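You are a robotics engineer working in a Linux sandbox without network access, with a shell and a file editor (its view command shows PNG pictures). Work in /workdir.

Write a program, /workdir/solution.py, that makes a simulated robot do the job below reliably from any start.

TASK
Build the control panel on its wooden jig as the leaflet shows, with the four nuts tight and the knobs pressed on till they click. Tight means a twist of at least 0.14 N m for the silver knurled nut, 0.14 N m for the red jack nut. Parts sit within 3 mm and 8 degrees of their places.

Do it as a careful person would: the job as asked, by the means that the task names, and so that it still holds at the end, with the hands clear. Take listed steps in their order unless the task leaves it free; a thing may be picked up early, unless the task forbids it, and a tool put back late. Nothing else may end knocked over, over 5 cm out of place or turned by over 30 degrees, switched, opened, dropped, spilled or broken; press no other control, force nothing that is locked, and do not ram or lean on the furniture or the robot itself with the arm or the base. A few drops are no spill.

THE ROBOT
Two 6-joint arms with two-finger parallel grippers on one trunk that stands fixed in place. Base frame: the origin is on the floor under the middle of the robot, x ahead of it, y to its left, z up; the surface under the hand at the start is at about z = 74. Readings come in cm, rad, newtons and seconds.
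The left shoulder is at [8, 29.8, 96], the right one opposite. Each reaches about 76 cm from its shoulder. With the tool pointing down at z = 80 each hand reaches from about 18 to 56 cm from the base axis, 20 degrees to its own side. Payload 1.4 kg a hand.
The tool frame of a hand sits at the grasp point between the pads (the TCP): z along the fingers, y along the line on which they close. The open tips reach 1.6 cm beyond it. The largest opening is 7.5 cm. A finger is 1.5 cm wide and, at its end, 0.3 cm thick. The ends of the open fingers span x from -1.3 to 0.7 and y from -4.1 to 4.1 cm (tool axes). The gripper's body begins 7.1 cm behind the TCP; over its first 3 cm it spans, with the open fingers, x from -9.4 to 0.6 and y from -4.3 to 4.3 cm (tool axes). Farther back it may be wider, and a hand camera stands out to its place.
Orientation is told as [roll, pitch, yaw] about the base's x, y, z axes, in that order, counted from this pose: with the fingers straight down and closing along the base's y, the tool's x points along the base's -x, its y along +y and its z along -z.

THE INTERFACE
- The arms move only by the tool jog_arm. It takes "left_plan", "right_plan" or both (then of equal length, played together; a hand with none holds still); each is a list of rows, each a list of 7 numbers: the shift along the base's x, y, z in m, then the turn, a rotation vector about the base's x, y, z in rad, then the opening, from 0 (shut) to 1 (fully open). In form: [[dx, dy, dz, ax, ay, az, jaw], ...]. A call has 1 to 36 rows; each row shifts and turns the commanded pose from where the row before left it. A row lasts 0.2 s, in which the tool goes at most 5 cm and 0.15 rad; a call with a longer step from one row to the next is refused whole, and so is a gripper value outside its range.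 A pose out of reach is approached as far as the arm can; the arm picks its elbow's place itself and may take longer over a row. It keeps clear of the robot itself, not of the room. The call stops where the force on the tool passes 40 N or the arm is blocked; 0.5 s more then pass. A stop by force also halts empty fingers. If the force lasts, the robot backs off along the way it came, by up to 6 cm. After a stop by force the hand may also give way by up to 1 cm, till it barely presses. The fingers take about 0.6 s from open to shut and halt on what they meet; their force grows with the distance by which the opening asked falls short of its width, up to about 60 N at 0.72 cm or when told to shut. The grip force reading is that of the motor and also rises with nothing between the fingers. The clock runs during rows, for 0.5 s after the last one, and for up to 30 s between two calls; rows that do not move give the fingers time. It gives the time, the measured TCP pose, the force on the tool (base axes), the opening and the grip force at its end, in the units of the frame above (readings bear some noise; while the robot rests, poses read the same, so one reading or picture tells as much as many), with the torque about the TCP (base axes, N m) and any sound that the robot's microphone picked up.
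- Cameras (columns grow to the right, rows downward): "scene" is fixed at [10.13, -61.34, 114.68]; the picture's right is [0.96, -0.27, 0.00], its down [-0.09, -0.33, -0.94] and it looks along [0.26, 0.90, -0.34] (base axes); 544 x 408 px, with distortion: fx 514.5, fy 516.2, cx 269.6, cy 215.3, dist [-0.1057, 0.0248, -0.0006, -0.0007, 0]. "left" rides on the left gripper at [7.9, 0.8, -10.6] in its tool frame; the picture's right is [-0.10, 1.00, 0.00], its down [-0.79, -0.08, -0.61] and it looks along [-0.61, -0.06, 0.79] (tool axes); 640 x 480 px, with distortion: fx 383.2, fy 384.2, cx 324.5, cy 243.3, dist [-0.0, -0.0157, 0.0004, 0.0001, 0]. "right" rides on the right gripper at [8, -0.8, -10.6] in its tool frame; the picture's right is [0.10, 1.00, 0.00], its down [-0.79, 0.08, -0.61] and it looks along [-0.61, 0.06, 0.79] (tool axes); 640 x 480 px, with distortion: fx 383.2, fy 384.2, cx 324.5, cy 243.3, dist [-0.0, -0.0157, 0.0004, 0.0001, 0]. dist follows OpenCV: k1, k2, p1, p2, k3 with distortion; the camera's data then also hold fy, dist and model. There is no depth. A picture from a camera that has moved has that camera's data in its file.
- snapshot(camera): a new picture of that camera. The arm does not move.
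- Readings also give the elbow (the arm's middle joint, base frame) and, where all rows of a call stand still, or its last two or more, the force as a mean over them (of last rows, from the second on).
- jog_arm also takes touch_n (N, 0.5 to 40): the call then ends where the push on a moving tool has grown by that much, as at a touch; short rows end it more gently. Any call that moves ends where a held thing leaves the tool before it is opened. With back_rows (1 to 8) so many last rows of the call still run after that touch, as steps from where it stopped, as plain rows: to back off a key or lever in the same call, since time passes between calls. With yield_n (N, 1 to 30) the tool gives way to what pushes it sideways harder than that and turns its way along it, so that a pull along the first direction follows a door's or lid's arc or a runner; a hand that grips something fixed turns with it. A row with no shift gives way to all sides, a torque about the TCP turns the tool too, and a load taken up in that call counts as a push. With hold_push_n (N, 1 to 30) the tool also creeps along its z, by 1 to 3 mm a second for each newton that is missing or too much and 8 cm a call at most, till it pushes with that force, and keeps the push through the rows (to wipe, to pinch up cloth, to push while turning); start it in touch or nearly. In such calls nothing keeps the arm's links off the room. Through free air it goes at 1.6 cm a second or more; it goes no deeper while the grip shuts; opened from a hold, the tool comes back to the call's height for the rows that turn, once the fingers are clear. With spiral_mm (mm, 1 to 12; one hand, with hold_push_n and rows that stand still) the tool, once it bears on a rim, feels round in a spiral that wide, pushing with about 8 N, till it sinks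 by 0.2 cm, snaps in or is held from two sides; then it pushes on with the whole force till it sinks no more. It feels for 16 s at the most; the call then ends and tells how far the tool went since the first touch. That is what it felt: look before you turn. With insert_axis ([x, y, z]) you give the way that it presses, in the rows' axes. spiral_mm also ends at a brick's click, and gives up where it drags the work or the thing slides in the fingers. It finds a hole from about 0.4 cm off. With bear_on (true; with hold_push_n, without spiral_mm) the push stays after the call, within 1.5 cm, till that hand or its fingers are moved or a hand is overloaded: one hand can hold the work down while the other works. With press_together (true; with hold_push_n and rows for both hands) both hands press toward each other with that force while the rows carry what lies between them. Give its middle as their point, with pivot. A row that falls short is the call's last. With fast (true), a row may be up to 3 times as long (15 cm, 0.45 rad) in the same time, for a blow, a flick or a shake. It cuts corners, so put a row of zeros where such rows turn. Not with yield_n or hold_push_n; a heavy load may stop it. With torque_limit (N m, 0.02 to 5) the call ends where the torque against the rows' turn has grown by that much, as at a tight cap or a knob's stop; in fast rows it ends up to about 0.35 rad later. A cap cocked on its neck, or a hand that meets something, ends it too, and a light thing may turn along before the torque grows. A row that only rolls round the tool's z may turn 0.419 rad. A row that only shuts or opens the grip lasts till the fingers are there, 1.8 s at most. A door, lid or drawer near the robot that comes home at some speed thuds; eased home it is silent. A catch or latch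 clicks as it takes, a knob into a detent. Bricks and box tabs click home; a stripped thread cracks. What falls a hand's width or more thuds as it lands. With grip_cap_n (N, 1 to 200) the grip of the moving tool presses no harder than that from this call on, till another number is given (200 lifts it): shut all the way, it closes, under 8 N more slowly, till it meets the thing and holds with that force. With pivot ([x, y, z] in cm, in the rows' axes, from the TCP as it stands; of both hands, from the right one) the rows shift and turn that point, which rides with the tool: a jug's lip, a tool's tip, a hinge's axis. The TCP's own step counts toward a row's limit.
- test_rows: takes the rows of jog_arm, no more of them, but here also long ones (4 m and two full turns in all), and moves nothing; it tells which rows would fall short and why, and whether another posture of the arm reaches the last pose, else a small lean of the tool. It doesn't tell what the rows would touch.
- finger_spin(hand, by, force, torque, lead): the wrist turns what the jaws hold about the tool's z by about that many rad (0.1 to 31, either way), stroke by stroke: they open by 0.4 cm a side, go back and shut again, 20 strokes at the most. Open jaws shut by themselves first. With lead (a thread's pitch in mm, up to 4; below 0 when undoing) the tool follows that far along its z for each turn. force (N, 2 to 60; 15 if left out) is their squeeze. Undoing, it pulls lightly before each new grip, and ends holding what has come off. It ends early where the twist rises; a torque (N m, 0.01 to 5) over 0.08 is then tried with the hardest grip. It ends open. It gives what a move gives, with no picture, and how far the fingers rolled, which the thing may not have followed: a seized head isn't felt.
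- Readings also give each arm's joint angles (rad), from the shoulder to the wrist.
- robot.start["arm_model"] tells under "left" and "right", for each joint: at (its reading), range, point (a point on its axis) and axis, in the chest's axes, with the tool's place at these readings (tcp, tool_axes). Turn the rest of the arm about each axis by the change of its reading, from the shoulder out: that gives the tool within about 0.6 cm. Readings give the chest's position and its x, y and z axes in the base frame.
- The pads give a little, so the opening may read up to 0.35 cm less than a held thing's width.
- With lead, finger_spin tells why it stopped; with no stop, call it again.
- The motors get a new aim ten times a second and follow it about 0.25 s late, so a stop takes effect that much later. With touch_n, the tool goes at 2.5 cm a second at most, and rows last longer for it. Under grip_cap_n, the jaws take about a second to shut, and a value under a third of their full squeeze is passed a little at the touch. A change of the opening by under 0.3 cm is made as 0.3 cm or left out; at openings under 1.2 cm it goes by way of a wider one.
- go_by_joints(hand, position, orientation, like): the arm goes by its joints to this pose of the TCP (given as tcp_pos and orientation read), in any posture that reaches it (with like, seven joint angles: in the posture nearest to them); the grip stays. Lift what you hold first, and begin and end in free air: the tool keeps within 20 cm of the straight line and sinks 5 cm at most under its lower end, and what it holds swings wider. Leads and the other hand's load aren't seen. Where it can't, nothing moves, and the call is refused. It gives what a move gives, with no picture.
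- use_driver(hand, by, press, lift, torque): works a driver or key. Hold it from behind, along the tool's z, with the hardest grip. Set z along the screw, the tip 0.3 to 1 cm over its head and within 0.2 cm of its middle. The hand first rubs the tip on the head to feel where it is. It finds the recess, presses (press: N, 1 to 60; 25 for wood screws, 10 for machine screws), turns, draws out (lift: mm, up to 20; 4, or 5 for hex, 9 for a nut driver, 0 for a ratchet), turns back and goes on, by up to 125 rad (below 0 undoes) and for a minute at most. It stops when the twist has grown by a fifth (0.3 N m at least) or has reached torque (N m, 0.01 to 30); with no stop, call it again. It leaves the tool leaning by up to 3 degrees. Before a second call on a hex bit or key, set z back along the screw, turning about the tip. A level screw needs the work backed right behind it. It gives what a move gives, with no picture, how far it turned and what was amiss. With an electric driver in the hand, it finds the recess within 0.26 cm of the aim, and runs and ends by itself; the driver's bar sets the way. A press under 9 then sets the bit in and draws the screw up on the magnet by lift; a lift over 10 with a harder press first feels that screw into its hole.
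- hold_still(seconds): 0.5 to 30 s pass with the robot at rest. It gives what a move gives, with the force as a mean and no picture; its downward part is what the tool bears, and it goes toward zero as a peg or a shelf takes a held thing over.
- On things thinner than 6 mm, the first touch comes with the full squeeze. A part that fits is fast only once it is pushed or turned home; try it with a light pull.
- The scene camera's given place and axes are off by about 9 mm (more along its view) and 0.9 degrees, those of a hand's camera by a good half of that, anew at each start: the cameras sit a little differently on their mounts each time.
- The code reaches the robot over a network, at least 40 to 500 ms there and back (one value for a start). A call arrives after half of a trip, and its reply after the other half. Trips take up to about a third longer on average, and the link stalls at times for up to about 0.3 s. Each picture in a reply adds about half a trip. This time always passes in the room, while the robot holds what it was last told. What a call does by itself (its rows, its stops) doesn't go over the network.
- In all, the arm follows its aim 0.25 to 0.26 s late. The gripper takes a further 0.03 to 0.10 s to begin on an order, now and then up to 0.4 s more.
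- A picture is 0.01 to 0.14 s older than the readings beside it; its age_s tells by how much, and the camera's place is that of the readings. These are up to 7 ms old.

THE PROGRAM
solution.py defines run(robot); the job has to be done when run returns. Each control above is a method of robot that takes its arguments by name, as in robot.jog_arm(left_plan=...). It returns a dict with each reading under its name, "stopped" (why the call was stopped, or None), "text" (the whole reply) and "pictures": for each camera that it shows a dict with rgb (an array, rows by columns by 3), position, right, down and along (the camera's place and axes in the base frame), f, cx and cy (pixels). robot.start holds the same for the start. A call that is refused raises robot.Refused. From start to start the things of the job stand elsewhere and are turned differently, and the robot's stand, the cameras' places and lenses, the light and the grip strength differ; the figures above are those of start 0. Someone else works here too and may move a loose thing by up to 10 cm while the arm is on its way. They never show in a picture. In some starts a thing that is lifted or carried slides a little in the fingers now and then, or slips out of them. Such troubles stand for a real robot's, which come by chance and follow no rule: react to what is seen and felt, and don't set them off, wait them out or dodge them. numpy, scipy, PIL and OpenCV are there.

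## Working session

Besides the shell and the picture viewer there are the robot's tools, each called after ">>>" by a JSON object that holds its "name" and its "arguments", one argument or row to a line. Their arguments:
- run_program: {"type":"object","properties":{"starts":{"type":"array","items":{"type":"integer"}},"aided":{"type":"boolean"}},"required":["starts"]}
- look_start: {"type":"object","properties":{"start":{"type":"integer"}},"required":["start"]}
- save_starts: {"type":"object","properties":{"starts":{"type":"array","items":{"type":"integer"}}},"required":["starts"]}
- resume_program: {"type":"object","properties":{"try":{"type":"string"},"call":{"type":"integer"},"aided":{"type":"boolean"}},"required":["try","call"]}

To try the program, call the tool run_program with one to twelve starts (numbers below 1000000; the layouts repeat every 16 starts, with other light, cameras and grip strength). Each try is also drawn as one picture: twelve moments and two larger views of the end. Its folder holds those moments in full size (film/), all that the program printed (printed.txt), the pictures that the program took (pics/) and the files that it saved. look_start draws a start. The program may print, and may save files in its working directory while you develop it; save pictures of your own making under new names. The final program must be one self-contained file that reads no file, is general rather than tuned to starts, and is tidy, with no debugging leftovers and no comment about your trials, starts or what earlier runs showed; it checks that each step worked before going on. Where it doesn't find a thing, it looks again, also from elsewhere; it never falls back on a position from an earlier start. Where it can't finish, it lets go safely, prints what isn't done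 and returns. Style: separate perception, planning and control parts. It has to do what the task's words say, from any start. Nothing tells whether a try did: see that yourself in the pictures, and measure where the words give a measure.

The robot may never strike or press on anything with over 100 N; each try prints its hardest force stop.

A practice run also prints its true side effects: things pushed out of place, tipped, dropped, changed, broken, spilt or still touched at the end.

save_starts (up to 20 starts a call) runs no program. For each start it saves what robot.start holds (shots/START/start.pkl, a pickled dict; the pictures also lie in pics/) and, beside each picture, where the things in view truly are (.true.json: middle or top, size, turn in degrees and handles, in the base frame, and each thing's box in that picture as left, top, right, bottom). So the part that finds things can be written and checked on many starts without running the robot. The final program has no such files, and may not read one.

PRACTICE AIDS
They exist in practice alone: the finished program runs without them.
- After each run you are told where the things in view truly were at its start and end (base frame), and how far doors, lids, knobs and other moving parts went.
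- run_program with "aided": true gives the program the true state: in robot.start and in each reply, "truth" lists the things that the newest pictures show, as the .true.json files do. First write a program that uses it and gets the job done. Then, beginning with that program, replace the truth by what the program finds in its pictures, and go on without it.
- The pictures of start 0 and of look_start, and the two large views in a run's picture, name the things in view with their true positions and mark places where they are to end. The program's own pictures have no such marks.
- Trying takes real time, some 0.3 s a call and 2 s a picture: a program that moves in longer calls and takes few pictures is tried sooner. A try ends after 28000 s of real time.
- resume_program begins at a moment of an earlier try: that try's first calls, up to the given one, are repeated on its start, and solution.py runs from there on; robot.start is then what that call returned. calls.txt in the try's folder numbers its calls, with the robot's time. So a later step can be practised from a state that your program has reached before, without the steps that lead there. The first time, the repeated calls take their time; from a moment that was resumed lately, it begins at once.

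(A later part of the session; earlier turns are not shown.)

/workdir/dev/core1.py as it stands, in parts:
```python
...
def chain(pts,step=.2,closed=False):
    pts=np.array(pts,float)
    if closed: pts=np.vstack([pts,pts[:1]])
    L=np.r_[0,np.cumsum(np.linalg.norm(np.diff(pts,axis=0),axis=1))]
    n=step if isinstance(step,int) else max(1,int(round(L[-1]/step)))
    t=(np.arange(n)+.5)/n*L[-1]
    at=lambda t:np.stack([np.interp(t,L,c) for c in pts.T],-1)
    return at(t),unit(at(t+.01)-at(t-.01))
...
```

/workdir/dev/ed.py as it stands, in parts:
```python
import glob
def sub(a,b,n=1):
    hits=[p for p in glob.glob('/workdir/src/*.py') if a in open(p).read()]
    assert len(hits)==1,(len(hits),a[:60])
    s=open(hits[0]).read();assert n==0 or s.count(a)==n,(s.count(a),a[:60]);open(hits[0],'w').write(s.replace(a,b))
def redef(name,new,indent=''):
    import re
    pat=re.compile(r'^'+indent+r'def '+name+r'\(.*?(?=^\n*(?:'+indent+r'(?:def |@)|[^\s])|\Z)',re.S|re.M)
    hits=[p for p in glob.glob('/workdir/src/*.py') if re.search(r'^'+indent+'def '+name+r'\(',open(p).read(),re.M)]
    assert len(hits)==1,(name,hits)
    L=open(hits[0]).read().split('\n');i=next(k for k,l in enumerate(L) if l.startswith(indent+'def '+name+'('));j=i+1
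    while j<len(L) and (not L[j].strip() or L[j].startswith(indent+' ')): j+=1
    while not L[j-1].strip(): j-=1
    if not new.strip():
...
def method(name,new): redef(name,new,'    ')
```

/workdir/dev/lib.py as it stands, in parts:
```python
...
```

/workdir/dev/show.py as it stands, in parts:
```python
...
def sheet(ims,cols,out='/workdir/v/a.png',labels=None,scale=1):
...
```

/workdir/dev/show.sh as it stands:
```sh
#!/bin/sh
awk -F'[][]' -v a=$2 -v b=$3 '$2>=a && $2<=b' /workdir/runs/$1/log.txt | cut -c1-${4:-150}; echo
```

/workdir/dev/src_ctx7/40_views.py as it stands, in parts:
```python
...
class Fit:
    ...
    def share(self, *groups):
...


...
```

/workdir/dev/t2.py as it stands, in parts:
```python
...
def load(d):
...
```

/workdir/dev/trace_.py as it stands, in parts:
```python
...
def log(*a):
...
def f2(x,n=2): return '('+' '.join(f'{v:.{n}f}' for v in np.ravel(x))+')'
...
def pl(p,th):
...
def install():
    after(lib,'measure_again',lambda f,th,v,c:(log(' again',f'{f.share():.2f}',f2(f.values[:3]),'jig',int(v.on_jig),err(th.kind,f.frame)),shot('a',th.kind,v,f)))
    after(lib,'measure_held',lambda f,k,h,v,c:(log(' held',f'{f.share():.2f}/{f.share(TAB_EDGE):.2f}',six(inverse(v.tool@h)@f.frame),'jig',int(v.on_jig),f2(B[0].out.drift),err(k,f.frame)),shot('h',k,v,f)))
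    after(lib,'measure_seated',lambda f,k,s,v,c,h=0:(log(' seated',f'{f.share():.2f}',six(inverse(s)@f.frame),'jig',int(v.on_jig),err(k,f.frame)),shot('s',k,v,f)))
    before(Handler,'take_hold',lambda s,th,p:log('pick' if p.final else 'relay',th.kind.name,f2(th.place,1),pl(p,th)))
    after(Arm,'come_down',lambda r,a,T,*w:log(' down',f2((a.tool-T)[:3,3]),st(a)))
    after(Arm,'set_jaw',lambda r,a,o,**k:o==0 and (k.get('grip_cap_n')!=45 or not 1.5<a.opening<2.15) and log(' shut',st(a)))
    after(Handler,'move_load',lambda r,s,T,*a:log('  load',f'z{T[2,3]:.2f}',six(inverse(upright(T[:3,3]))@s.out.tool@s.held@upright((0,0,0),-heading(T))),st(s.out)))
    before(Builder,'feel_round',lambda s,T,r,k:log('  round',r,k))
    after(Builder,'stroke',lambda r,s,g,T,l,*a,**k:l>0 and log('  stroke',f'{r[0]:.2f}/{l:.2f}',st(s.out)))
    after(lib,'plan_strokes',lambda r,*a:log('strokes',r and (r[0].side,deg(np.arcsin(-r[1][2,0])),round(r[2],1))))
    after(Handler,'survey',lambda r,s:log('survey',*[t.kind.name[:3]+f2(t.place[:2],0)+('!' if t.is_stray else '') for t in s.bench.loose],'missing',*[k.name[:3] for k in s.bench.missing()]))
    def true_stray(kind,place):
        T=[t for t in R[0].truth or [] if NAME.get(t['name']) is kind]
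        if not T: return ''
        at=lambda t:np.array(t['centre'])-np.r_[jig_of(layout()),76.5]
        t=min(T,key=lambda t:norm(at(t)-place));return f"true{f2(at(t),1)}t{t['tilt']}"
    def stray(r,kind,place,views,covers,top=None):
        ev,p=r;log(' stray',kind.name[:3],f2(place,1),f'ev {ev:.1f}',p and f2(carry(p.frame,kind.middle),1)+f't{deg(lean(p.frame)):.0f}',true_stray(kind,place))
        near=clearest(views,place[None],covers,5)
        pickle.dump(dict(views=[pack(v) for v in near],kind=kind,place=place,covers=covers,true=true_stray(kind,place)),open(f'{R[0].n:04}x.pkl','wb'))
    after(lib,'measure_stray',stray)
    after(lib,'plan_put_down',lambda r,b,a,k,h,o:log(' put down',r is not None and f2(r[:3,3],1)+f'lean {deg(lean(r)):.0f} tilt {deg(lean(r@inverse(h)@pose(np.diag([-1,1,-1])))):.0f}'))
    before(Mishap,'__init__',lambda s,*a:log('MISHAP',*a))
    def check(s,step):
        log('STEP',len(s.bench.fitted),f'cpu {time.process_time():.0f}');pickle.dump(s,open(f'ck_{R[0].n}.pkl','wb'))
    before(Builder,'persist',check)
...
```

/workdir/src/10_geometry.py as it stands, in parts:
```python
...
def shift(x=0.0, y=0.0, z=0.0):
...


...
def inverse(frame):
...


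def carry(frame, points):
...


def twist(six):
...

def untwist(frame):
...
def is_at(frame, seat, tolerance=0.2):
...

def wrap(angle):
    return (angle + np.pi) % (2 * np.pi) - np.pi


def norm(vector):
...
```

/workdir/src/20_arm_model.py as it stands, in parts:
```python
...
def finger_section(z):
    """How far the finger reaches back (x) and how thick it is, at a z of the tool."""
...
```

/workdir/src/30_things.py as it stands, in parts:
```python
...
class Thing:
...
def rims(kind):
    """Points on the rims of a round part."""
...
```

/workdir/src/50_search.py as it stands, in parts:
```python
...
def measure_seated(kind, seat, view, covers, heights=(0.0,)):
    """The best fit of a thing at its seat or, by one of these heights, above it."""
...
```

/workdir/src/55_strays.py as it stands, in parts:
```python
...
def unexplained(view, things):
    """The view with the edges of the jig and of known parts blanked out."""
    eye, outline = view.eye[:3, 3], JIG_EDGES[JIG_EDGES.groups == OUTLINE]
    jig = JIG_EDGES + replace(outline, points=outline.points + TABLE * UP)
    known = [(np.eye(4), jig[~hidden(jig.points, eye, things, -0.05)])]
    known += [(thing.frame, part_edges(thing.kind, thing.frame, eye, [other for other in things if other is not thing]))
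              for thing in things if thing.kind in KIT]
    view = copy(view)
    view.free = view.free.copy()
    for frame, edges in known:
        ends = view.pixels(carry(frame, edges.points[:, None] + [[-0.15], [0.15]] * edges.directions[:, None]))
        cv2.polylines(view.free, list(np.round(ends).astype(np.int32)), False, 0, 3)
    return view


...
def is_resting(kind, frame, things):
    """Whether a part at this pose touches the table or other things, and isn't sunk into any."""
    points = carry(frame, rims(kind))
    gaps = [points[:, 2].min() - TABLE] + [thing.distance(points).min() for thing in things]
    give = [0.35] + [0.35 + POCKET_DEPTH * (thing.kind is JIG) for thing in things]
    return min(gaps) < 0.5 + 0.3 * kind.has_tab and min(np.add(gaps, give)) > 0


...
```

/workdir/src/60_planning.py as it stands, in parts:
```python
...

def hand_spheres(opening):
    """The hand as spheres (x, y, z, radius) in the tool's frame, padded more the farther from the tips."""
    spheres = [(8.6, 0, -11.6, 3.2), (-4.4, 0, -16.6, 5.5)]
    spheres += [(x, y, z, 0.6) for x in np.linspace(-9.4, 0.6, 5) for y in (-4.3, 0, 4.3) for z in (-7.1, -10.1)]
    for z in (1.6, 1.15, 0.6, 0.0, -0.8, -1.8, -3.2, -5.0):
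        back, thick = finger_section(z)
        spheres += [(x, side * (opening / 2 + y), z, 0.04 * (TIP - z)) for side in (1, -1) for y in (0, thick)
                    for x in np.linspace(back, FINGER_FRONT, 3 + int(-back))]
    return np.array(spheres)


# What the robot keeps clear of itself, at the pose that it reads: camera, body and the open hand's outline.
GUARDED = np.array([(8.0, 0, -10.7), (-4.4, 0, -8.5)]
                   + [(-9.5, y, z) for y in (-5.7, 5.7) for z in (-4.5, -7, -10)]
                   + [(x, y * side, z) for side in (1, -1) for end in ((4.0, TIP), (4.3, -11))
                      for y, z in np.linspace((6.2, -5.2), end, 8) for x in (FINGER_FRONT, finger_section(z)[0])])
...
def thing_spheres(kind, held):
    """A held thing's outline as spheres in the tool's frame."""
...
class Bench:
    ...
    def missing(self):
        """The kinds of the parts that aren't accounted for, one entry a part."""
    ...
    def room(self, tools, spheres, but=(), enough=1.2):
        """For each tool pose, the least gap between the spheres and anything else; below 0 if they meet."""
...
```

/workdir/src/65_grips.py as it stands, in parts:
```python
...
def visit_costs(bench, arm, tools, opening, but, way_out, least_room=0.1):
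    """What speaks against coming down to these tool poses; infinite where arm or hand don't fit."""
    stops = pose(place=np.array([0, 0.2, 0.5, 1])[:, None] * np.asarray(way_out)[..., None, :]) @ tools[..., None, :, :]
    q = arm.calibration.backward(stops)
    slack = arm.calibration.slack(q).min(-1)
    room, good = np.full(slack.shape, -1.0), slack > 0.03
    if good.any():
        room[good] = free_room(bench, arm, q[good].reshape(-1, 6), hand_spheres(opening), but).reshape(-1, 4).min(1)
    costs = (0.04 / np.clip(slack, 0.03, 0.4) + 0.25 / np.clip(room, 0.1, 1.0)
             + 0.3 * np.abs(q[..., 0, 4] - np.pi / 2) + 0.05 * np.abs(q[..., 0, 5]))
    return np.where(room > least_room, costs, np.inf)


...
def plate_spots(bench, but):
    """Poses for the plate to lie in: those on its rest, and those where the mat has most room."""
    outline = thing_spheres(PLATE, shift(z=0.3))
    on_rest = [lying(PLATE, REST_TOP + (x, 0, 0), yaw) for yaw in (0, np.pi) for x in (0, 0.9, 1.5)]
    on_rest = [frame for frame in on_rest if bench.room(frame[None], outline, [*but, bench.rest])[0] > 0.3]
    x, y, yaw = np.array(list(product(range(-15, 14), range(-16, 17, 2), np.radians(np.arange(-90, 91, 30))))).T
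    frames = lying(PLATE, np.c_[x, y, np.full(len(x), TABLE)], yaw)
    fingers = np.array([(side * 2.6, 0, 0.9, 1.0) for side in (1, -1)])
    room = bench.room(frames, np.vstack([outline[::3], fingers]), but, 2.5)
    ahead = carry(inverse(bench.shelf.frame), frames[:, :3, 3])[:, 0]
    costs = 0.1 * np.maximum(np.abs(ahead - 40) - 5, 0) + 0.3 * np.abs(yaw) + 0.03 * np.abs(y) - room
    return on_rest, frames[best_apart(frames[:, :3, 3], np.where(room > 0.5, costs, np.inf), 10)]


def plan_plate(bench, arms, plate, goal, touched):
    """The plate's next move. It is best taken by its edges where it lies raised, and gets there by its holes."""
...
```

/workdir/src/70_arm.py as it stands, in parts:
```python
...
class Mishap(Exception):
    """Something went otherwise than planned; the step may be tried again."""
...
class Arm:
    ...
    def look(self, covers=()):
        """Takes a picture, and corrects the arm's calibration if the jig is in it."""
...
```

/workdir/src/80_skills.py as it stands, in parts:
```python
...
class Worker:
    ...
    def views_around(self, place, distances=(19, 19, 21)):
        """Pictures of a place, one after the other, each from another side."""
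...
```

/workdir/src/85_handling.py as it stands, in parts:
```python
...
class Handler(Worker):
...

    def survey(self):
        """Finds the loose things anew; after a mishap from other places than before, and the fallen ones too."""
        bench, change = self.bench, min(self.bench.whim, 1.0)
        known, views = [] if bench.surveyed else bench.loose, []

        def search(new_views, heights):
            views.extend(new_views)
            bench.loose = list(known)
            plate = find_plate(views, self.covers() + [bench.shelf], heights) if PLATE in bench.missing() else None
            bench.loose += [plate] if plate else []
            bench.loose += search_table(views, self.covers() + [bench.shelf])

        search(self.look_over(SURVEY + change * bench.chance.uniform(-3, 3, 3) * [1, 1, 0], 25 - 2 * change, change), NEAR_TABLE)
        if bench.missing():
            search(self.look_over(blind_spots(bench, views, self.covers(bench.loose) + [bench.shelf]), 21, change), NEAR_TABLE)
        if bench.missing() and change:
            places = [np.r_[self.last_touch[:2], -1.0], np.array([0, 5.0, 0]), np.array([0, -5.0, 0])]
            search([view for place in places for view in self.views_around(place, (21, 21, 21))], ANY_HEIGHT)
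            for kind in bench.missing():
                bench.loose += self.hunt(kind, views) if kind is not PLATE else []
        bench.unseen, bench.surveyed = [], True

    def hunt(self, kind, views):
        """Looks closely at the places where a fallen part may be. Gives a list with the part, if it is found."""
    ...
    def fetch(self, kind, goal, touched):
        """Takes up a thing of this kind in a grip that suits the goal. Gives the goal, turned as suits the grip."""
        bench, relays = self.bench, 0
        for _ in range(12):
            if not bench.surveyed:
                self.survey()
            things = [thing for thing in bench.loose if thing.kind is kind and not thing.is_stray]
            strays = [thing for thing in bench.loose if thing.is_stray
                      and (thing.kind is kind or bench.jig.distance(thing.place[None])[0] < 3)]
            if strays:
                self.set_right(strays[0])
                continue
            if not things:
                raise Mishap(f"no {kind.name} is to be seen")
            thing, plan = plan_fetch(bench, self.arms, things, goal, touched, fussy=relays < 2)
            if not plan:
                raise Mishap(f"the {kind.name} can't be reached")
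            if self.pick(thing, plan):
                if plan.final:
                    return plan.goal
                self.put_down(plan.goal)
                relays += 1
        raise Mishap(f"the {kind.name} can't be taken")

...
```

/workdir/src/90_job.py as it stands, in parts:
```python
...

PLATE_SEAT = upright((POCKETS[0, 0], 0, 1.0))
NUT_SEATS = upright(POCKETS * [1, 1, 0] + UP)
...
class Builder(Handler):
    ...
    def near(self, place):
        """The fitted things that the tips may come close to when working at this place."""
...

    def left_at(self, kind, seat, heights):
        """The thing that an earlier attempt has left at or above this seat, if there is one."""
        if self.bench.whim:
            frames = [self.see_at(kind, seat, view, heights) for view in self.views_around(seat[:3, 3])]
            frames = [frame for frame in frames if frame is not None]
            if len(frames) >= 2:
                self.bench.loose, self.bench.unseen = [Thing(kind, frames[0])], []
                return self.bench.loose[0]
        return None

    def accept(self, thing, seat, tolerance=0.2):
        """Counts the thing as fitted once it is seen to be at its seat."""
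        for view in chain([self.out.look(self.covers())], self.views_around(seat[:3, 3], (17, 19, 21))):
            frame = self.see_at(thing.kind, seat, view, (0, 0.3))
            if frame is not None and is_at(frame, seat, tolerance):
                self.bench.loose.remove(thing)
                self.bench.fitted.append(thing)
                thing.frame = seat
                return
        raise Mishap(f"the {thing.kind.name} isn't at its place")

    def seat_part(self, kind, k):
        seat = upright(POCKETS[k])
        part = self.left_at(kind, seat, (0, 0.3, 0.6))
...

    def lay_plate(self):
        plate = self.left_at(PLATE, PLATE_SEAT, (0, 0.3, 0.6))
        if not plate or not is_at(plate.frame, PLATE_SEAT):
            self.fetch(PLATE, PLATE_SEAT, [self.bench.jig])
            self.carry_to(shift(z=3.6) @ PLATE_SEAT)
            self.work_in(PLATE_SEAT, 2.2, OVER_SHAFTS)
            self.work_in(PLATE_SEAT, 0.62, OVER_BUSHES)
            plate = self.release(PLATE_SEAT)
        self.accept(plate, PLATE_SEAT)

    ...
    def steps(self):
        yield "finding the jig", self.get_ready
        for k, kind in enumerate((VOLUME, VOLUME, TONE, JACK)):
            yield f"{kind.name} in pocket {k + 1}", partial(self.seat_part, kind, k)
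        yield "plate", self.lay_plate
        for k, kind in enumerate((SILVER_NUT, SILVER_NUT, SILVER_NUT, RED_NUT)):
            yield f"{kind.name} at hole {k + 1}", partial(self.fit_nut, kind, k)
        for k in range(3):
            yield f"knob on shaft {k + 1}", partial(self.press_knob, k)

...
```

```bash
cd /workdir; dev/show.sh 047_start447 160 760 | grep -v "seated" | cut -c1-135 | head -90
```

```text
[160]  held 0.82/0.88 (0.05 -0.00 0.09)(0 -1 -1) jig 1 (-0.01 -0.01 -0.01) err(-0.1 -0.1 -0.1)0
[163]  held 0.78/0.88 (-0.06 -0.00 0.08)(-0 0 -0) jig 1 (-0.02 0.01 0.01) err(-0.0 -0.0 -0.1)-0
[168]   load z-0.70 (0.06 0.02 0.16)(-0 0 -0) F(0 1 2) M-0.01 o1.86
[171] STEP 4 cpu 21
[171] relay plate (-14.3 6.7 -1.5) left cost 3.2 yaw 10 tilt -22 out(1.7 0.7 4.5)
[173]  again 0.89 (0.03 -0.01 -0.05) jig 1 err(-0.0 -0.0 -0.1)1
[177]  down (-0.03 0.11 0.12) F(1 2 6) M-0.01 o4.15
[178]  shut F(1 1 5) M0.02 o3.29
[180]  held 0.91/0.00 (-0.01 0.02 0.02)(0 1 0) jig 1 (0.02 0.01 0.00) err(0.0 0.1 -0.0)0
[182]  held 0.91/0.00 (-0.00 -0.00 0.01)(0 0 0) jig 0 (0.00 0.00 0.00) err(-0.1 0.1 -0.1)-0
[184] STOP stopped in row 1 (left hand): the force on the tool passed its limit at 45 N (the readings are from after the 
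[184] MISHAP stopped in row 1 (left hand): the force on the tool passed its limit at 45 N (the readings are from after the stop); the c
[185]  put down (-11.2 0.0 -1.3)lean 0 tilt 27
[187]  held 0.91/0.00 (0.00 0.00 -0.00)(0 0 0) jig 0 (0.00 0.00 0.00) err(-0.1 0.0 -0.1)0
[191]  down (-0.13 0.07 0.21) F(-2 1 7) M0.02 o3.29
[226] survey pla(-11 0) sil(-6 -5) sil(-6 5) sil(2 -18) red(7 5) kno(11 -16) kno(-1 -13) kno(9 -9) missing
[226] relay plate (-11.3 0.1 -1.3) left cost 1.6 yaw -0 tilt -28 out(0.0 0.0 4.5)
[228]  again 0.97 (-0.05 -0.03 -0.02) jig 0 err(-0.0 -0.1 -0.0)-0
[232]  down (-0.15 0.06 0.55) F(-1 2 14) M0.26 o4.09
[233]  shut F(0 1 15) M0.18 o0.00
[234]  shut F(-0 1 15) M0.13 o0.00
[239]  down (-0.15 0.09 0.50) F(-2 2 15) M0.12 o4.15
[240]  shut F(-1 0 17) M0.15 o0.00
[241]  shut F(-2 1 17) M0.10 o0.00
[242] MISHAP the fingers missed the plate
[276] survey pla(-11 0) sil(-6 5) sil(-6 -5) red(7 5) sil(2 -18) kno(9 -9) kno(11 -16) kno(-1 -13) missing
[276] relay plate (-11.3 0.1 -1.3) left cost 1.7 yaw -0 tilt -26 out(0.0 0.0 4.5)
[278]  again 0.97 (-0.01 -0.01 -0.02) jig 1 err(0.0 -0.1 0.0)-0
[282]  down (-0.11 0.15 0.48) F(-1 1 13) M-0.03 o4.09
[283]  shut F(-0 1 12) M0.06 o0.00
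[284]  shut F(-1 1 12) M0.10 o0.00
[289]  down (-0.09 0.07 0.38) F(1 -1 18) M-0.12 o4.19
[290]  shut F(-1 2 16) M0.19 o0.00
[291]  shut F(-1 1 17) M0.14 o0.00
[292] MISHAP the fingers missed the plate
[328] survey pla(-11 0) sil(-6 -5) red(7 5) sil(-6 5) sil(2 -18) kno(9 -9) kno(11 -16) kno(-1 -13) missing
[328] relay plate (-11.2 0.1 -1.3) left cost 1.6 yaw -0 tilt -22 out(0.0 0.0 4.5)
[332]  again 0.96 (-0.01 -0.01 -0.03) jig 1 err(0.0 -0.0 0.0)-0
[334]  down (-0.01 -0.05 0.01) F(0 -0 3) M0.03 o4.09
[335]  shut F(-0 1 3) M0.01 o3.32
[337]  held 0.92/0.00 (-0.02 0.01 -0.05)(-0 -0 0) jig 1 (0.02 0.00 -0.01) err(0.0 -0.1 0.0)0
[339]  held 0.91/0.00 (0.00 0.00 0.00)(-0 0 -0) jig 0 (0.00 0.00 0.00) err(-0.1 0.0 -0.0)-0
[343] STOP stopped in row 4 (left hand): the force on the tool passed its limit at 44 N (the readings are from after the 
[343] MISHAP stopped in row 4 (left hand): the force on the tool passed its limit at 44 N (the readings are from after the stop); the c
[344]  put down (-11.2 0.0 -1.3)lean 0 tilt 23
[346]  held 0.91/0.00 (-0.00 -0.00 -0.00)(0 -0 0) jig 0 (0.00 0.00 0.00) err(-0.0 -0.0 -0.0)0
[350]  down (-0.06 0.03 -0.03) F(-2 0 1) M0.00 o3.32
[384] survey pla(-11 -0) sil(-6 -5) red(7 5) sil(-6 5) sil(2 -18) kno(9 -9) kno(-1 -13) kno(11 -16) missing
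[384] relay plate (-11.2 -0.0 -1.3) left cost 1.7 yaw 0 tilt -27 out(0.0 0.0 4.5)
[386]  again 0.98 (-0.01 -0.01 -0.01) jig 0 err(-0.0 -0.0 -0.0)0
[390]  down (-0.17 0.07 0.51) F(-2 2 12) M0.14 o4.09
[391]  shut F(-0 1 14) M0.10 o0.00
[392]  shut F(-1 1 14) M0.11 o0.00
[397]  down (-0.14 0.07 0.39) F(-2 0 16) M-0.06 o4.19
[398]  shut F(-2 1 17) M0.07 o0.00
[399]  shut F(-3 1 17) M0.08 o0.00
[400] MISHAP the fingers missed the plate
[433] survey pla(-11 -0) sil(-6 5) sil(-6 -5) red(7 5) sil(2 -18) kno(9 -9) kno(11 -16) kno(-1 -13) missing
[433] relay plate (-11.2 -0.0 -1.3) left cost 1.6 yaw 0 tilt -28 out(0.0 0.0 4.5)
[435]  again 0.98 (-0.06 -0.03 -0.01) jig 0 err(-0.1 -0.0 -0.0)0
[438]  down (-0.09 0.07 0.47) F(-1 1 12) M-0.10 o4.15
[439]  shut F(-1 2 10) M0.13 o0.00
[440]  shut F(-2 1 10) M0.10 o0.00
[445]  down (-0.06 0.05 0.39) F(-0 -1 16) M-0.15 o4.12
[446]  shut F(-1 0 15) M0.02 o0.00
[447]  shut F(-2 0 15) M-0.01 o0.00
[448] MISHAP the fingers missed the plate
[483] survey pla(-11 -0) sil(-6 -5) red(7 5) sil(2 -18) sil(-6 5) kno(9 -9) kno(-1 -13) kno(11 -15) missing
[483] relay plate (-11.2 -0.0 -1.3) left cost 1.8 yaw 0 tilt -22 out(0.0 0.0 4.5)
[485]  again 0.98 (-0.01 -0.01 0.04) jig 1 err(-0.0 -0.0 0.0)0
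[489]  down (-0.03 -0.17 -0.02) F(1 1 3) M0.03 o4.09
[490]  shut F(1 -1 5) M-0.07 o3.32
[492]  held 0.91/0.00 (-0.01 0.01 -0.05)(-0 -0 0) jig 0 (0.03 0.00 -0.00) err(0.1 -0.0 0.1)0
[494]  held 0.91/0.00 (0.00 0.00 -0.00)(-0 -0 -0) jig 0 (0.00 0.00 0.00) err(-0.0 0.0 0.0)-0
[498]  down (0.08 -0.13 0.45) F(-0 0 17) M0.06 o3.32
[500] pick plate (-10.3 0.0 -1.3) right cost 1.2 yaw 90 tilt 0 out(0.0 0.0 4.5)
[503]  again 0.92 (0.14 -0.25 -0.09) jig 1 err(0.0 0.0 -0.1)-0
[507]  down (-0.07 0.05 -0.00) F(1 0 0) M-0.04 o4.80
[508]  shut F(-1 -1 1) M-0.01 o3.56
[510]  held 0.85/0.00 (-0.00 -0.00 -0.01)(1 1 -0) jig 1 (-0.02 -0.03 -0.06) err(0.0 -0.0 -0.2)-0
[511] LET GO plate (0.9 0.3 4.8)
[512]  shut F(0 0 0) M-0.03 o0.00
[512] STEP 4 cpu 94
[512] MISHAP (dropped)
[589] survey pla(-3 1) sil(2 -18) sil(-6 -5) red(7 5) sil(-6 5) kno(9 -9) kno(-1 -13) kno(11 -15) missing
[589] relay plate (-3.3 1.0 0.2) left cost 3.1 yaw 1 tilt -21 out(0.0 0.0 4.5)
[591]  again 0.88 (0.06 0.00 -0.03) jig 1 err(-0.0 -0.0 -0.0)-0
[595]  down (-0.03 0.02 0.03) F(2 0 4) M0.02 o4.09
[596]  shut F(3 -1 3) M-0.06 o3.29
[598]  held 0.88/0.00 (-0.02 0.03 0.03)(0 2 -0) jig 0 (-0.01 0.03 -0.01) err(0.0 0.1 0.2)0
```

View /workdir/runs/047_start447/film.png

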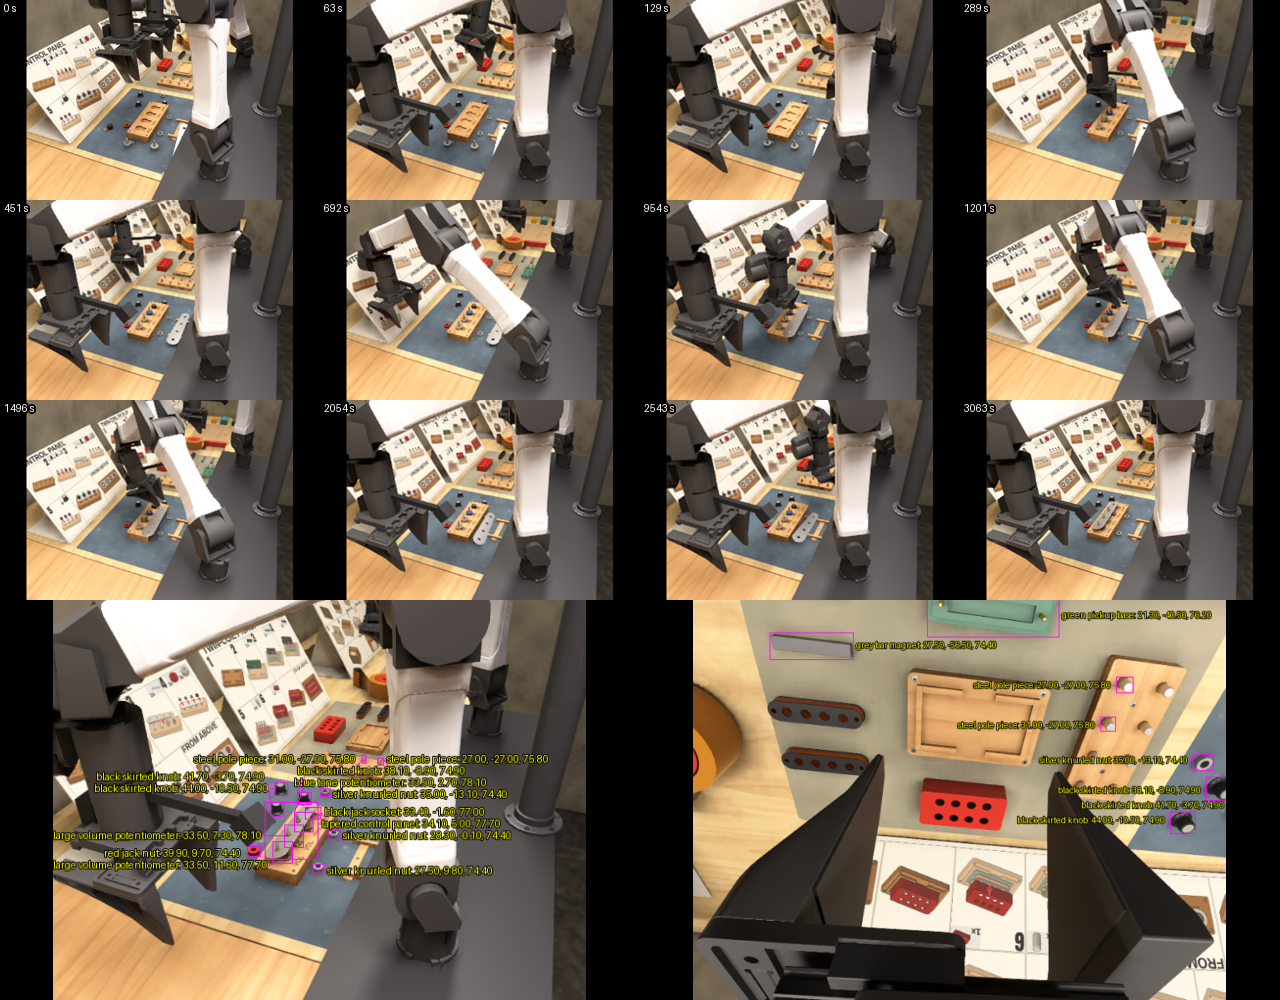

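```bash
cd /workdir; dev/show.sh 047_start447 598 1278 | grep -v "seated\|held\|shut\|again" | cut -c1-125 | head -70; dev/show.sh 047_start447 1265 1278;  dev/show.sh 047_start449 160 560 | grep -v "held\|shut\|again" | cut -c1-110 | head -30; ls runs/047_start449/0*s.png | head -12 | xargs -n1 basename | tr '\n' ' '
```

```text
[604]  down (-0.04 0.01 0.08) F(-0 0 1) M-0.01 o3.29
[606] pick plate (-10.3 0.0 -1.3) right cost 1.2 yaw 90 tilt 0 out(0.0 0.0 4.5)
[613]  down (0.07 0.08 -0.07) F(1 0 -0) M0.02 o4.80
[617] LET GO plate (1.0 0.1 4.7)
[618] STEP 4 cpu 148
[618] MISHAP (dropped)
[696] survey pla(-3 1) sil(-6 -5) sil(2 -18) sil(-6 5) red(7 5) kno(9 -9) kno(11 -16) kno(-1 -13) missing
[696] relay plate (-2.9 0.8 0.2) left cost 3.8 yaw 0 tilt -22 out(0.0 0.0 4.5)
[702]  down (0.00 -0.02 0.08) F(0 -0 3) M0.00 o4.09
[711]  down (0.00 -0.06 0.18) F(0 -1 7) M0.04 o3.32
[713] pick plate (-10.3 0.0 -1.3) right cost 1.2 yaw 90 tilt 0 out(0.0 0.0 4.5)
[720]  down (-0.04 -0.02 -0.18) F(0 1 -1) M-0.01 o4.77
[724] LET GO plate (0.8 0.1 4.6)
[725] STEP 4 cpu 204
[725] MISHAP (dropped)
[810]  stray sil (-16.3 21.2 -2.0) ev 0.0 None true(-5.6 4.8 -2.1)t0
[819]  stray sil (-9.3 -3.7 -2.2) ev 0.0 None true(-4.8 -5.0 -2.1)t0
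[827]  stray sil (-12.8 3.7 -2.0) ev 0.0 None true(-5.6 4.8 -2.1)t0
[829]  stray sil (-16.0 23.4 -2.0) ev 0.0 None true(-5.6 4.8 -2.1)t0
[840]  stray sil (-9.3 3.4 -2.2) ev 0.0 None true(-5.6 4.8 -2.1)t0
[848]  stray sil (-12.8 -3.7 -2.2) ev 0.0 None true(-4.8 -5.0 -2.1)t0
[857]  stray sil (-16.3 21.2 -2.0) ev 0.0 None true(-5.6 4.8 -2.1)t0
[866]  stray sil (-1.2 -12.6 -0.4) ev 0.0 None true(1.9 -18.1 -2.1)t0
[874]  stray sil (-12.5 3.2 -1.8) ev 0.0 None true(-5.6 4.8 -2.1)t0
[882]  stray sil (-4.3 -5.1 -2.2) ev 1.7 (-4.7 -5.1 -2.2)t13 true(-4.8 -5.0 -2.1)t0
[882] survey pla(-7 1) red(7 5) sil(2 -18) kno(9 -9) kno(11 -16) kno(-1 -13) sil(-5 -5)! missing sil
[882] MISHAP the fallen silver nut can't be reached
[962]  stray sil (-1.1 -12.8 -0.2) ev 0.5 (-1.0 -12.6 -0.9)t11 true(1.9 -18.1 -2.1)t0
[968]  stray sil (16.1 -19.9 -2.0) ev 0.0 None true(1.9 -18.1 -2.1)t0
[976]  stray sil (-9.3 -5.2 -2.2) ev 0.0 None true(-4.8 -5.0 -2.1)t0
[982]  stray sil (16.4 19.7 -2.2) ev 0.0 None true(-5.6 4.8 -2.1)t0
[989]  stray sil (11.1 -15.4 -0.4) ev 0.0 None true(1.9 -18.1 -2.1)t0
[989] survey pla(-7 1) sil(2 -18) red(7 5) kno(9 -9) kno(11 -16) kno(-1 -13) sil(-5 -5) sil(-1 -13)! missing
[989] relay silver nut (-1.1 -12.7 -1.3) left cost 1.0 yaw -124 tilt 1 out(0.0 0.0 4.5)
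[996]  down (-0.04 0.03 0.12) F(-1 1 -0) M0.03 o2.91
[998]  put down (5.0 -14.0 -2.5)lean 0 tilt 10
[1004]  down (0.26 0.20 0.69) F(-5 0 21) M0.01 o1.86
[1015]  stray sil (5.0 -14.0 -2.1) ev 3.0 (5.1 -14.0 -1.3)t27 true(1.9 -18.1 -2.1)t0
[1015] relay plate (-6.5 1.2 -1.5) right cost 2.0 yaw 3 tilt -5 out(0.0 0.0 4.5)
[1022]  down (0.03 -0.01 -0.04) F(-1 -0 1) M0.01 o4.15
[1105]  stray sil (-17.8 21.2 -1.6) ev 0.0 None true(-5.6 4.8 -2.1)t0
[1114]  stray sil (-16.2 -20.9 -1.8) ev 0.0 None true(1.9 -18.1 -2.1)t0
[1122]  stray sil (-9.8 -3.3 -2.2) ev 0.0 None true(-4.8 -5.1 -2.1)t0
[1128]  stray sil (-12.8 -3.7 -2.0) ev 0.0 None true(-4.8 -5.1 -2.1)t0
[1138]  stray sil (-9.3 3.4 -2.2) ev 0.0 None true(-5.6 4.8 -2.1)t0
[1138] survey pla(-7 1) sil(2 -18) red(7 5) sil(-5 -5) kno(5 -14) kno(11 -16) kno(9 -9) missing sil
[1138] relay plate (-6.8 0.6 -1.5) right cost 2.0 yaw -4 tilt -7 out(0.0 0.0 4.5)
[1144]  down (-0.08 -0.09 -0.16) F(-1 -1 1) M0.02 o4.09
[1153]  down (-0.09 -0.19 0.59) F(-0 -5 34) M-0.43 o3.32
[1155] relay plate (-9.7 0.0 -1.3) left cost 1.6 yaw -0 tilt -28 out(0.0 0.0 4.5)
[1162]  down (-0.23 0.16 0.64) F(2 2 29) M0.26 o4.12
[1169] STOP stopped in row 4 (left hand): the force on the tool passed its limit at 42 N (the readings are from after the 
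[1169] MISHAP stopped in row 4 (left hand): the force on the tool passed its limit at 42 N (the readings are from after the s
[1203] survey pla(-9 0) sil(-5 -5) sil(-6 5) sil(2 -18) red(7 5) kno(9 -9) kno(11 -15) kno(5 -14) missing
[1203] pick plate (-9.5 0.1 -1.3) left cost 1.9 yaw -90 tilt 0 out(0.0 0.0 4.5)
[1209]  down (0.04 -0.09 -0.08) F(0 1 1) M0.03 o4.80
[1218]   load z2.50 (0.10 0.67 0.71)(2 -1 0) F(0 1 8) M0.00 o3.32
[1219]   load z3.00 (-0.05 0.80 0.29)(2 -0 -0) F(1 1 4) M0.02 o3.32
[1219]   round 0.15 0.01
[1221]   load z2.50 (-0.09 0.08 0.32)(-0 -0 0) F(0 1 2) M0.00 o3.32
[1228]   load z2.50 (0.16 0.08 0.62)(0 -0 0) F(-0 1 13) M-0.01 o3.32
[1229]   load z3.00 (0.20 0.07 0.25)(0 -1 0) F(0 -0 6) M0.02 o3.32
[1229]   round 0.25 0.02
[1231]   load z2.50 (0.50 0.08 0.54)(0 -2 -0) F(0 1 12) M-0.01 o3.32
[1238]   load z2.50 (0.07 0.05 0.65)(-0 -0 0) F(-0 1 15) M-0.01 o3.32
[1239]   load z3.00 (0.08 -0.01 0.27)(-0 -0 0) F(-0 0 6) M0.02 o3.32
[1239]   round 0.35 0.03
[1241]   load z2.50 (0.25 -0.07 0.61)(0 -1 -0) F(0 0 13) M0.00 o3.32
[1248]   load z2.50 (0.15 -0.11 0.59)(-0 -0 0) F(-2 0 12) M0.00 o3.32
[1249]   load z3.00 (0.21 -0.15 0.20)(-1 -0 0) F(1 -1 5) M0.00 o3.32
[1268]   load z0.92 (0.00 0.06 0.29)(0 -0 0) F(-0 3 10) M-0.03 o3.32
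[1271]  seated 0.73 (0.03 -0.01 0.27)(-0 2 0) jig 1 err(-0.1 -0.0 -0.0)0
[1273]  seated 0.46 (0.15 0.04 -0.02)(-1 6 -0) jig 1 err(0.0 0.0 -0.3)-0
[1276]  seated 0.81 (0.03 0.03 0.09)(2 1 0) jig 1 err(-0.1 0.0 -0.2)0
[1276] STEP 5 cpu 476

[161]  down (0.05 -0.13 0.08) F(0 0 1) M-0.02 o4.76
[165] LET GO plate (0.9 -0.2 4.6)
[166] STEP 4 cpu 20
[166] MISHAP (dropped)
[170]  seated 0.31 (0.07 -0.06 0.41)(-1 -0 -1) jig 1 err(1.1 0.1 -0.4)-1
[173]  seated 0.24 (0.00 -0.02 0.48)(0 -0 -2) jig 1 err(1.0 0.2 -0.3)-2
[175]  seated 0.15 (0.05 0.01 0.85)(1 -1 1) jig 1 err(1.0 0.2 0.1)1
[234] survey sil(5 -15) sil(0 -15) red(14 -3) sil(11 -21) kno(3 17) kno(9 -7) kno(12 6) missing pla
[234] MISHAP no plate is to be seen
[237]  seated 0.39 (0.11 -0.06 0.64)(-0 -0 -1) jig 1 err(1.1 0.1 -0.2)-1
[240]  seated 0.23 (0.01 -0.05 0.19)(-0 -1 1) jig 1 err(1.0 0.2 -0.6)1
[242]  seated 0.31 (-0.14 0.00 -0.18)(1 -1 -1) jig 1 err(0.9 0.2 -1.0)-1
[306] survey sil(0 -15) sil(5 -15) red(14 -3) sil(11 -22) kno(3 17) kno(12 6) kno(9 -7) missing pla
[306] MISHAP no plate is to be seen
[309]  seated 0.30 (0.06 -0.06 0.38)(-1 -0 -1) jig 1 err(1.1 0.1 -0.4)-1
[311]  seated 0.36 (-0.12 0.00 -0.16)(-0 -1 -1) jig 1 err(0.9 0.2 -1.0)-1
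[314]  seated 0.24 (-0.03 0.01 0.61)(-1 0 -1) jig 1 err(1.0 0.2 -0.2)-1
[375] survey sil(0 -15) red(14 -3) kno(9 -7) sil(5 -15) kno(3 17) sil(11 -21) kno(12 6) missing pla
[375] MISHAP no plate is to be seen
[379]  seated 0.30 (-0.12 -0.01 0.25)(-0 -0 -1) jig 1 err(0.9 0.2 -0.6)-1
[382]  seated 0.24 (0.04 -0.05 0.37)(2 -1 -3) jig 1 err(1.0 0.2 -0.4)-3
[384]  seated 0.32 (-0.14 -0.00 -0.21)(1 -1 -1) jig 1 err(0.9 0.2 -1.0)-1
[447] survey sil(0 -15) sil(5 -15) red(14 -3) kno(3 17) sil(11 -21) kno(9 -7) kno(12 6) missing pla
[447] MISHAP no plate is to be seen
[450]  seated 0.30 (-0.09 -0.01 0.57)(-0 0 -1) jig 1 err(0.9 0.2 -0.2)-1
[453]  seated 0.26 (-0.02 -0.00 0.64)(-1 -0 1) jig 1 err(1.0 0.2 -0.2)0
[455]  seated 0.38 (0.07 0.00 0.86)(-2 -1 1) jig 1 err(1.1 0.2 0.1)2
[517] survey pla(-3 -0) sil(0 -15) sil(5 -15) sil(11 -21) red(14 -3) kno(3 17) kno(12 6) kno(9 -7) missing
[517] MISHAP the plate can't be reached
[521]  seated 0.31 (-0.13 -0.05 0.42)(-3 -0 -2) jig 1 err(0.9 0.1 -0.4)-2
0095s.png 0114s.png 0134s.png 0155s.png 0170s.png 0173s.png 0175s.png 0237s.png 0240s.png 0242s.png 0309s.png 0311s.png 
```

```bash
cd /workdir; python - <<'E'
import sys,glob,cv2
sys.path.insert(0,'dev')
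from show import sheet
fs=['runs/047_start449/0170s.png','runs/047_start449/0173s.png','runs/047_start449/0175s.png','runs/047_start449/0240s.png','runs/047_start447/1271s.png','runs/047_start447/1276s.png']
sheet([cv2.imread(f)[...,::-1] for f in fs],3,scale=.75)
E
```

```text
(no output)
```

View /workdir/v/a.png

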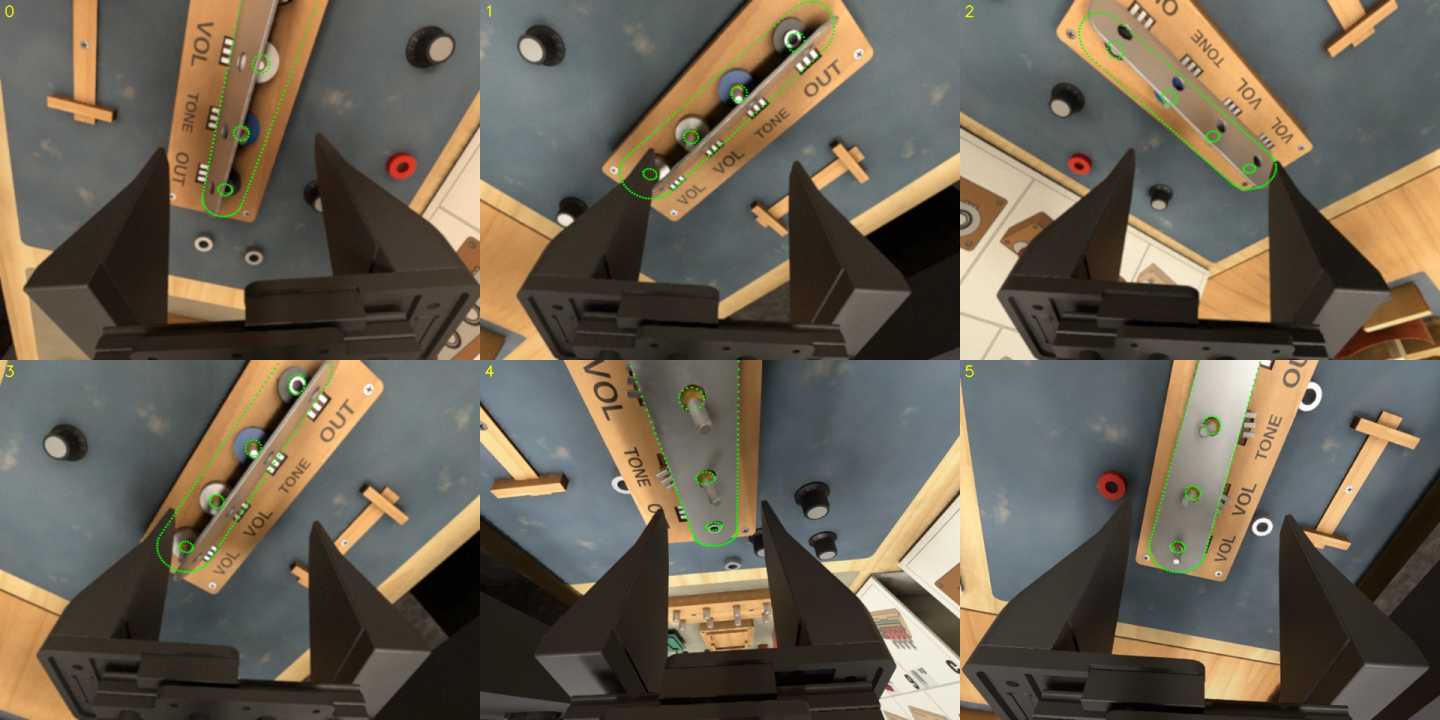

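```bash
cd /workdir/dev; cat > e51.py <<'E'
from ed import *
sub('''def hand_spheres(opening):''','''def outline(low, high, spacing):
    """Points round a rectangle, its corners among them."""
    xs, ys = (np.linspace(a, b, 2 + int((b - a) / spacing)) for a, b in zip(low, high))
    return [(x, y) for x, y in product(xs, ys) if x in (xs[0], xs[-1]) or y in (ys[0], ys[-1])]


def hand_spheres(opening):''')
redef('hand_spheres','''
def hand_spheres(opening):
    """The hand as spheres (x, y, z, radius) in the tool's frame, padded more the farther from the tips.

    They lie so close that a potentiometer's shaft can't pass between them.
    """
    spheres = [(8.6, 0, -11.6, 3.2), (-4.4, 0, -16.6, 5.5)]
    spheres += [(x, y, -7.1, 0.6) for x, y in outline((-9.4, -4.3), (0.6, 4.3), 1.1) + [(-7.5, 0), (-5, 0)]]
    spheres += [(x, y, -10.1, 0.6) for x, y in outline((-9.4, -4.3), (0.6, 4.3), 3.0)]
    for z in (1.6, 1.15, 0.6, 0.0, -0.7, -1.5, -2.3, -3.2, -4.1, -5.0, -6.0):
        back, thick = finger_section(z)
        spheres += [(x, side * (opening / 2 + y), z, 0.04 * (TIP - z)) for side in (1, -1)
                    for x, y in outline((back, 0), (FINGER_FRONT, thick), 0.9 + 0.07 * (TIP - z))]
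    return np.array(spheres)
''')
sub('''    outline = thing_spheres(PLATE, shift(z=0.3))''','''    rim = thing_spheres(PLATE, shift(z=0.3))''')
sub('''bench.room(frame[None], outline, [*but''','''bench.room(frame[None], rim, [*but''')
sub('''np.vstack([outline[::3], fingers])''','''np.vstack([rim[::3], fingers])''')
sub('''    eye, outline = view.eye[:3, 3], JIG_EDGES[JIG_EDGES.groups == OUTLINE]
    jig = JIG_EDGES + replace(outline, points=outline.points + TABLE * UP)''','''    eye, top = view.eye[:3, 3], JIG_EDGES[JIG_EDGES.groups == OUTLINE]
    jig = JIG_EDGES + replace(top, points=top.points + TABLE * UP)''')
sub('''    points = carry(frame, rims(kind))
    gaps =''','''    points = carry(frame, np.vstack([rims(kind), rims(kind) * [0.6, 0.6, 1]]))
    gaps =''')
sub('''    def survey(self):
        """Finds the loose things anew; after a mishap from other places than before, and the fallen ones too."""''',
'''    def survey(self, wanted):
        """Finds the loose things anew; after a mishap from other places, and fallen ones of the wanted kind too."""''')
sub('''        if bench.missing() and change:''','''        if wanted in bench.missing() and change:''')
sub('''            for kind in bench.missing():
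                bench.loose += self.hunt(kind, views) if kind is not PLATE else []
''','''            for _ in range(bench.missing().count(wanted) if wanted is not PLATE else 0):
                bench.loose += self.hunt(wanted, views)
''')
sub('''                self.survey()''','''                self.survey(kind)''')
method('see_at','''
    def see_at(self, kind, seat, views, heights):
        """The poses in which these views show a thing of this kind at or above the seat."""
        covers = [thing for thing in self.covers() if thing.kind is not kind or norm(thing.place - seat[:3, 3]) > 1.5]
        fits = (measure_seated(kind, seat, view, covers, heights) for view in views)
        return (fit.frame for fit in fits if fit.share() > SURE)
''')
method('left_at','''
    def left_at(self, kind, seat, heights):
        """The thing that an earlier attempt has left at or above this seat, if there is one."""
        frames = list(self.see_at(kind, seat, self.views_around(seat[:3, 3]), heights)) if self.bench.whim else []
        if len(frames) < 2:
            return None
        self.bench.loose, self.bench.unseen = [Thing(kind, mean_pose(frames))], []
        return self.bench.loose[0]
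''')
method('accept','''
    def accept(self, thing, seat, tolerance=0.2):
        """Counts the thing as fitted once it is seen to be at its seat."""
        frames, views = [], chain([self.out.look(self.covers())], self.views_around(seat[:3, 3], (17, 19, 21)))
        for frame in self.see_at(thing.kind, seat, views, (0, 0.3)):
            frames.append(frame)
            if is_at(mean_pose(frames), seat, tolerance):
                self.bench.loose.remove(thing)
                self.bench.fitted.append(thing)
                thing.frame = seat
                return
        raise Mishap(f"the {thing.kind.name} isn't at its place")
''')
sub('''def wrap(angle):''','''def mean_pose(frames):
    return frames[0] @ twist(untwist(inverse(frames[0]) @ np.array(frames)).mean(0))


def wrap(angle):''')
sub('''    def lay_plate(self):
''','''    def mend_pockets(self):
        """Seats anew the parts that a mishap has moved in their pockets."""
        views = list(self.views_around(PLATE_SEAT[:3, 3], (23, 23, 23)))
        for part in list(self.bench.fitted):
            frames = list(self.see_at(part.kind, part.frame, views, (0, 0.3, 0.6)))
            if len(frames) >= 2 and not is_at(mean_pose(frames), part.frame, 0.25):
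                self.bench.fitted.remove(part)
        for k, kind in enumerate(IN_POCKETS):
            if not self.near(POCKETS[k]):
                self.seat_part(kind, k)

    def lay_plate(self):
        if self.bench.whim:
            self.mend_pockets()
''')
sub('''enumerate((VOLUME, VOLUME, TONE, JACK)):''','''enumerate(IN_POCKETS):''')
sub('''enumerate((SILVER_NUT, SILVER_NUT, SILVER_NUT, RED_NUT)):''','''enumerate(ON_THREADS):''')
sub('''PLATE_SEAT = upright''','''IN_POCKETS = (VOLUME, VOLUME, TONE, JACK)
ON_THREADS = (SILVER_NUT, SILVER_NUT, SILVER_NUT, RED_NUT)
PLATE_SEAT = upright''')
E
python e51.py; sed -i "s/after(Handler,'survey',lambda r,s:/after(Handler,'survey',lambda r,s,w:/" trace_.py
cat > t10.py <<'E'
import sys,pickle,numpy as np,re,glob,time
sys.path.insert(0,'/workdir/dev')
from lib import *
import lib, trace_
from trace_ import pl,f2
print(len(hand_spheres(4)))
seen={}
for d in sorted(glob.glob('/workdir/runs/04[0-7]_start*'))+sorted(glob.glob('/workdir/runs/03[5-9]_start*')):
    n=int(d.split('start')[1])
    if len(sys.argv)>1 and str(n%16) not in sys.argv[1:]: continue
    try: m=re.search(r'\[(\d+)\] STEP 4',open(d+'/log.txt').read())
    except Exception: continue
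    if not m or seen.get(n%16,0)>=(3 if len(sys.argv)>1 else 1): continue
    try:
        b=pickle.load(open(f'{d}/ck_{m[1]}.pkl','rb'));b.bench.whim=0;b.bench.unseen=[]
        plate=[t for t in b.bench.loose if t.kind is PLATE][0]
    except Exception as e: continue
    seen[n%16]=seen.get(n%16,0)+1
    out=[];t0=time.time()
    for i in range(3):
        p=plan_plate(b.bench,b.arms,plate,PLATE_SEAT,[b.bench.jig])
        if not p: out.append('NONE');break
        put=p.goal@p.grip
        out.append(('final ' if p.final else 'relay ')+pl(p,plate)+('' if p.final else ' to'+f2(p.goal[:2,3],1)))
        if p.final: break
        plate.frame=p.goal
    print(n%16,n,' | '.join(out),f'{time.time()-t0:.1f}s')
E
python t10.py
```

```text
282
8 200 relay right cost 2.1 yaw 9 tilt -7 out(0.0 0.0 4.5) to(-9.7 0.0) | final right cost 1.4 yaw 90 tilt 0 out(0.0 0.0 4.5) 1.9s
0 288 NONE 3.8s
6 310 final left cost 1.6 yaw -90 tilt 10 out(0.0 0.0 4.5) 0.2s
13 333 final left cost 1.1 yaw -94 tilt -0 out(0.0 0.0 4.5) 0.2s
1 401 final left cost 0.8 yaw -91 tilt -0 out(0.0 0.0 4.5) 0.2s
2 402 final left cost 0.9 yaw -90 tilt -0 out(0.0 0.0 4.5) 0.2s
5 405 final right cost 1.3 yaw 126 tilt 4 out(0.0 0.0 4.5) 0.2s
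12 412 final left cost 0.9 yaw -94 tilt -0 out(0.0 0.0 4.5) 0.2s
3 419 relay right cost 1.5 yaw 5 tilt 3 out(0.0 0.0 4.5) to(-10.3 0.0) | final right cost 0.9 yaw 90 tilt 0 out(0.0 0.0 4.5) 1.6s
9 425 final right cost 1.3 yaw 88 tilt -0 out(0.0 0.0 4.5) 0.2s
11 427 final right cost 1.0 yaw 86 tilt -0 out(0.0 0.0 4.5) 0.2s
14 430 final left cost 3.1 yaw -89 tilt 20 out(0.0 0.0 4.5) 0.2s
4 436 final right cost 0.8 yaw 90 tilt -0 out(0.0 0.0 4.5) 0.2s
7 439 relay left cost 3.2 yaw 179 tilt -18 out(0.0 0.0 4.5) to(-11.2 0.0) | final right cost 1.6 yaw 90 tilt -10 out(0.0 0.0 4.5) 1.9s
10 442 final left cost 0.9 yaw -90 tilt -0 out(0.0 0.0 4.5) 0.2s
15 447 relay left cost 3.3 yaw 10 tilt -22 out(1.7 0.7 4.5) to(-9.7 0.0) | final left cost 1.3 yaw -90 tilt 0 out(0.0 0.0 4.5) 2.3s
```

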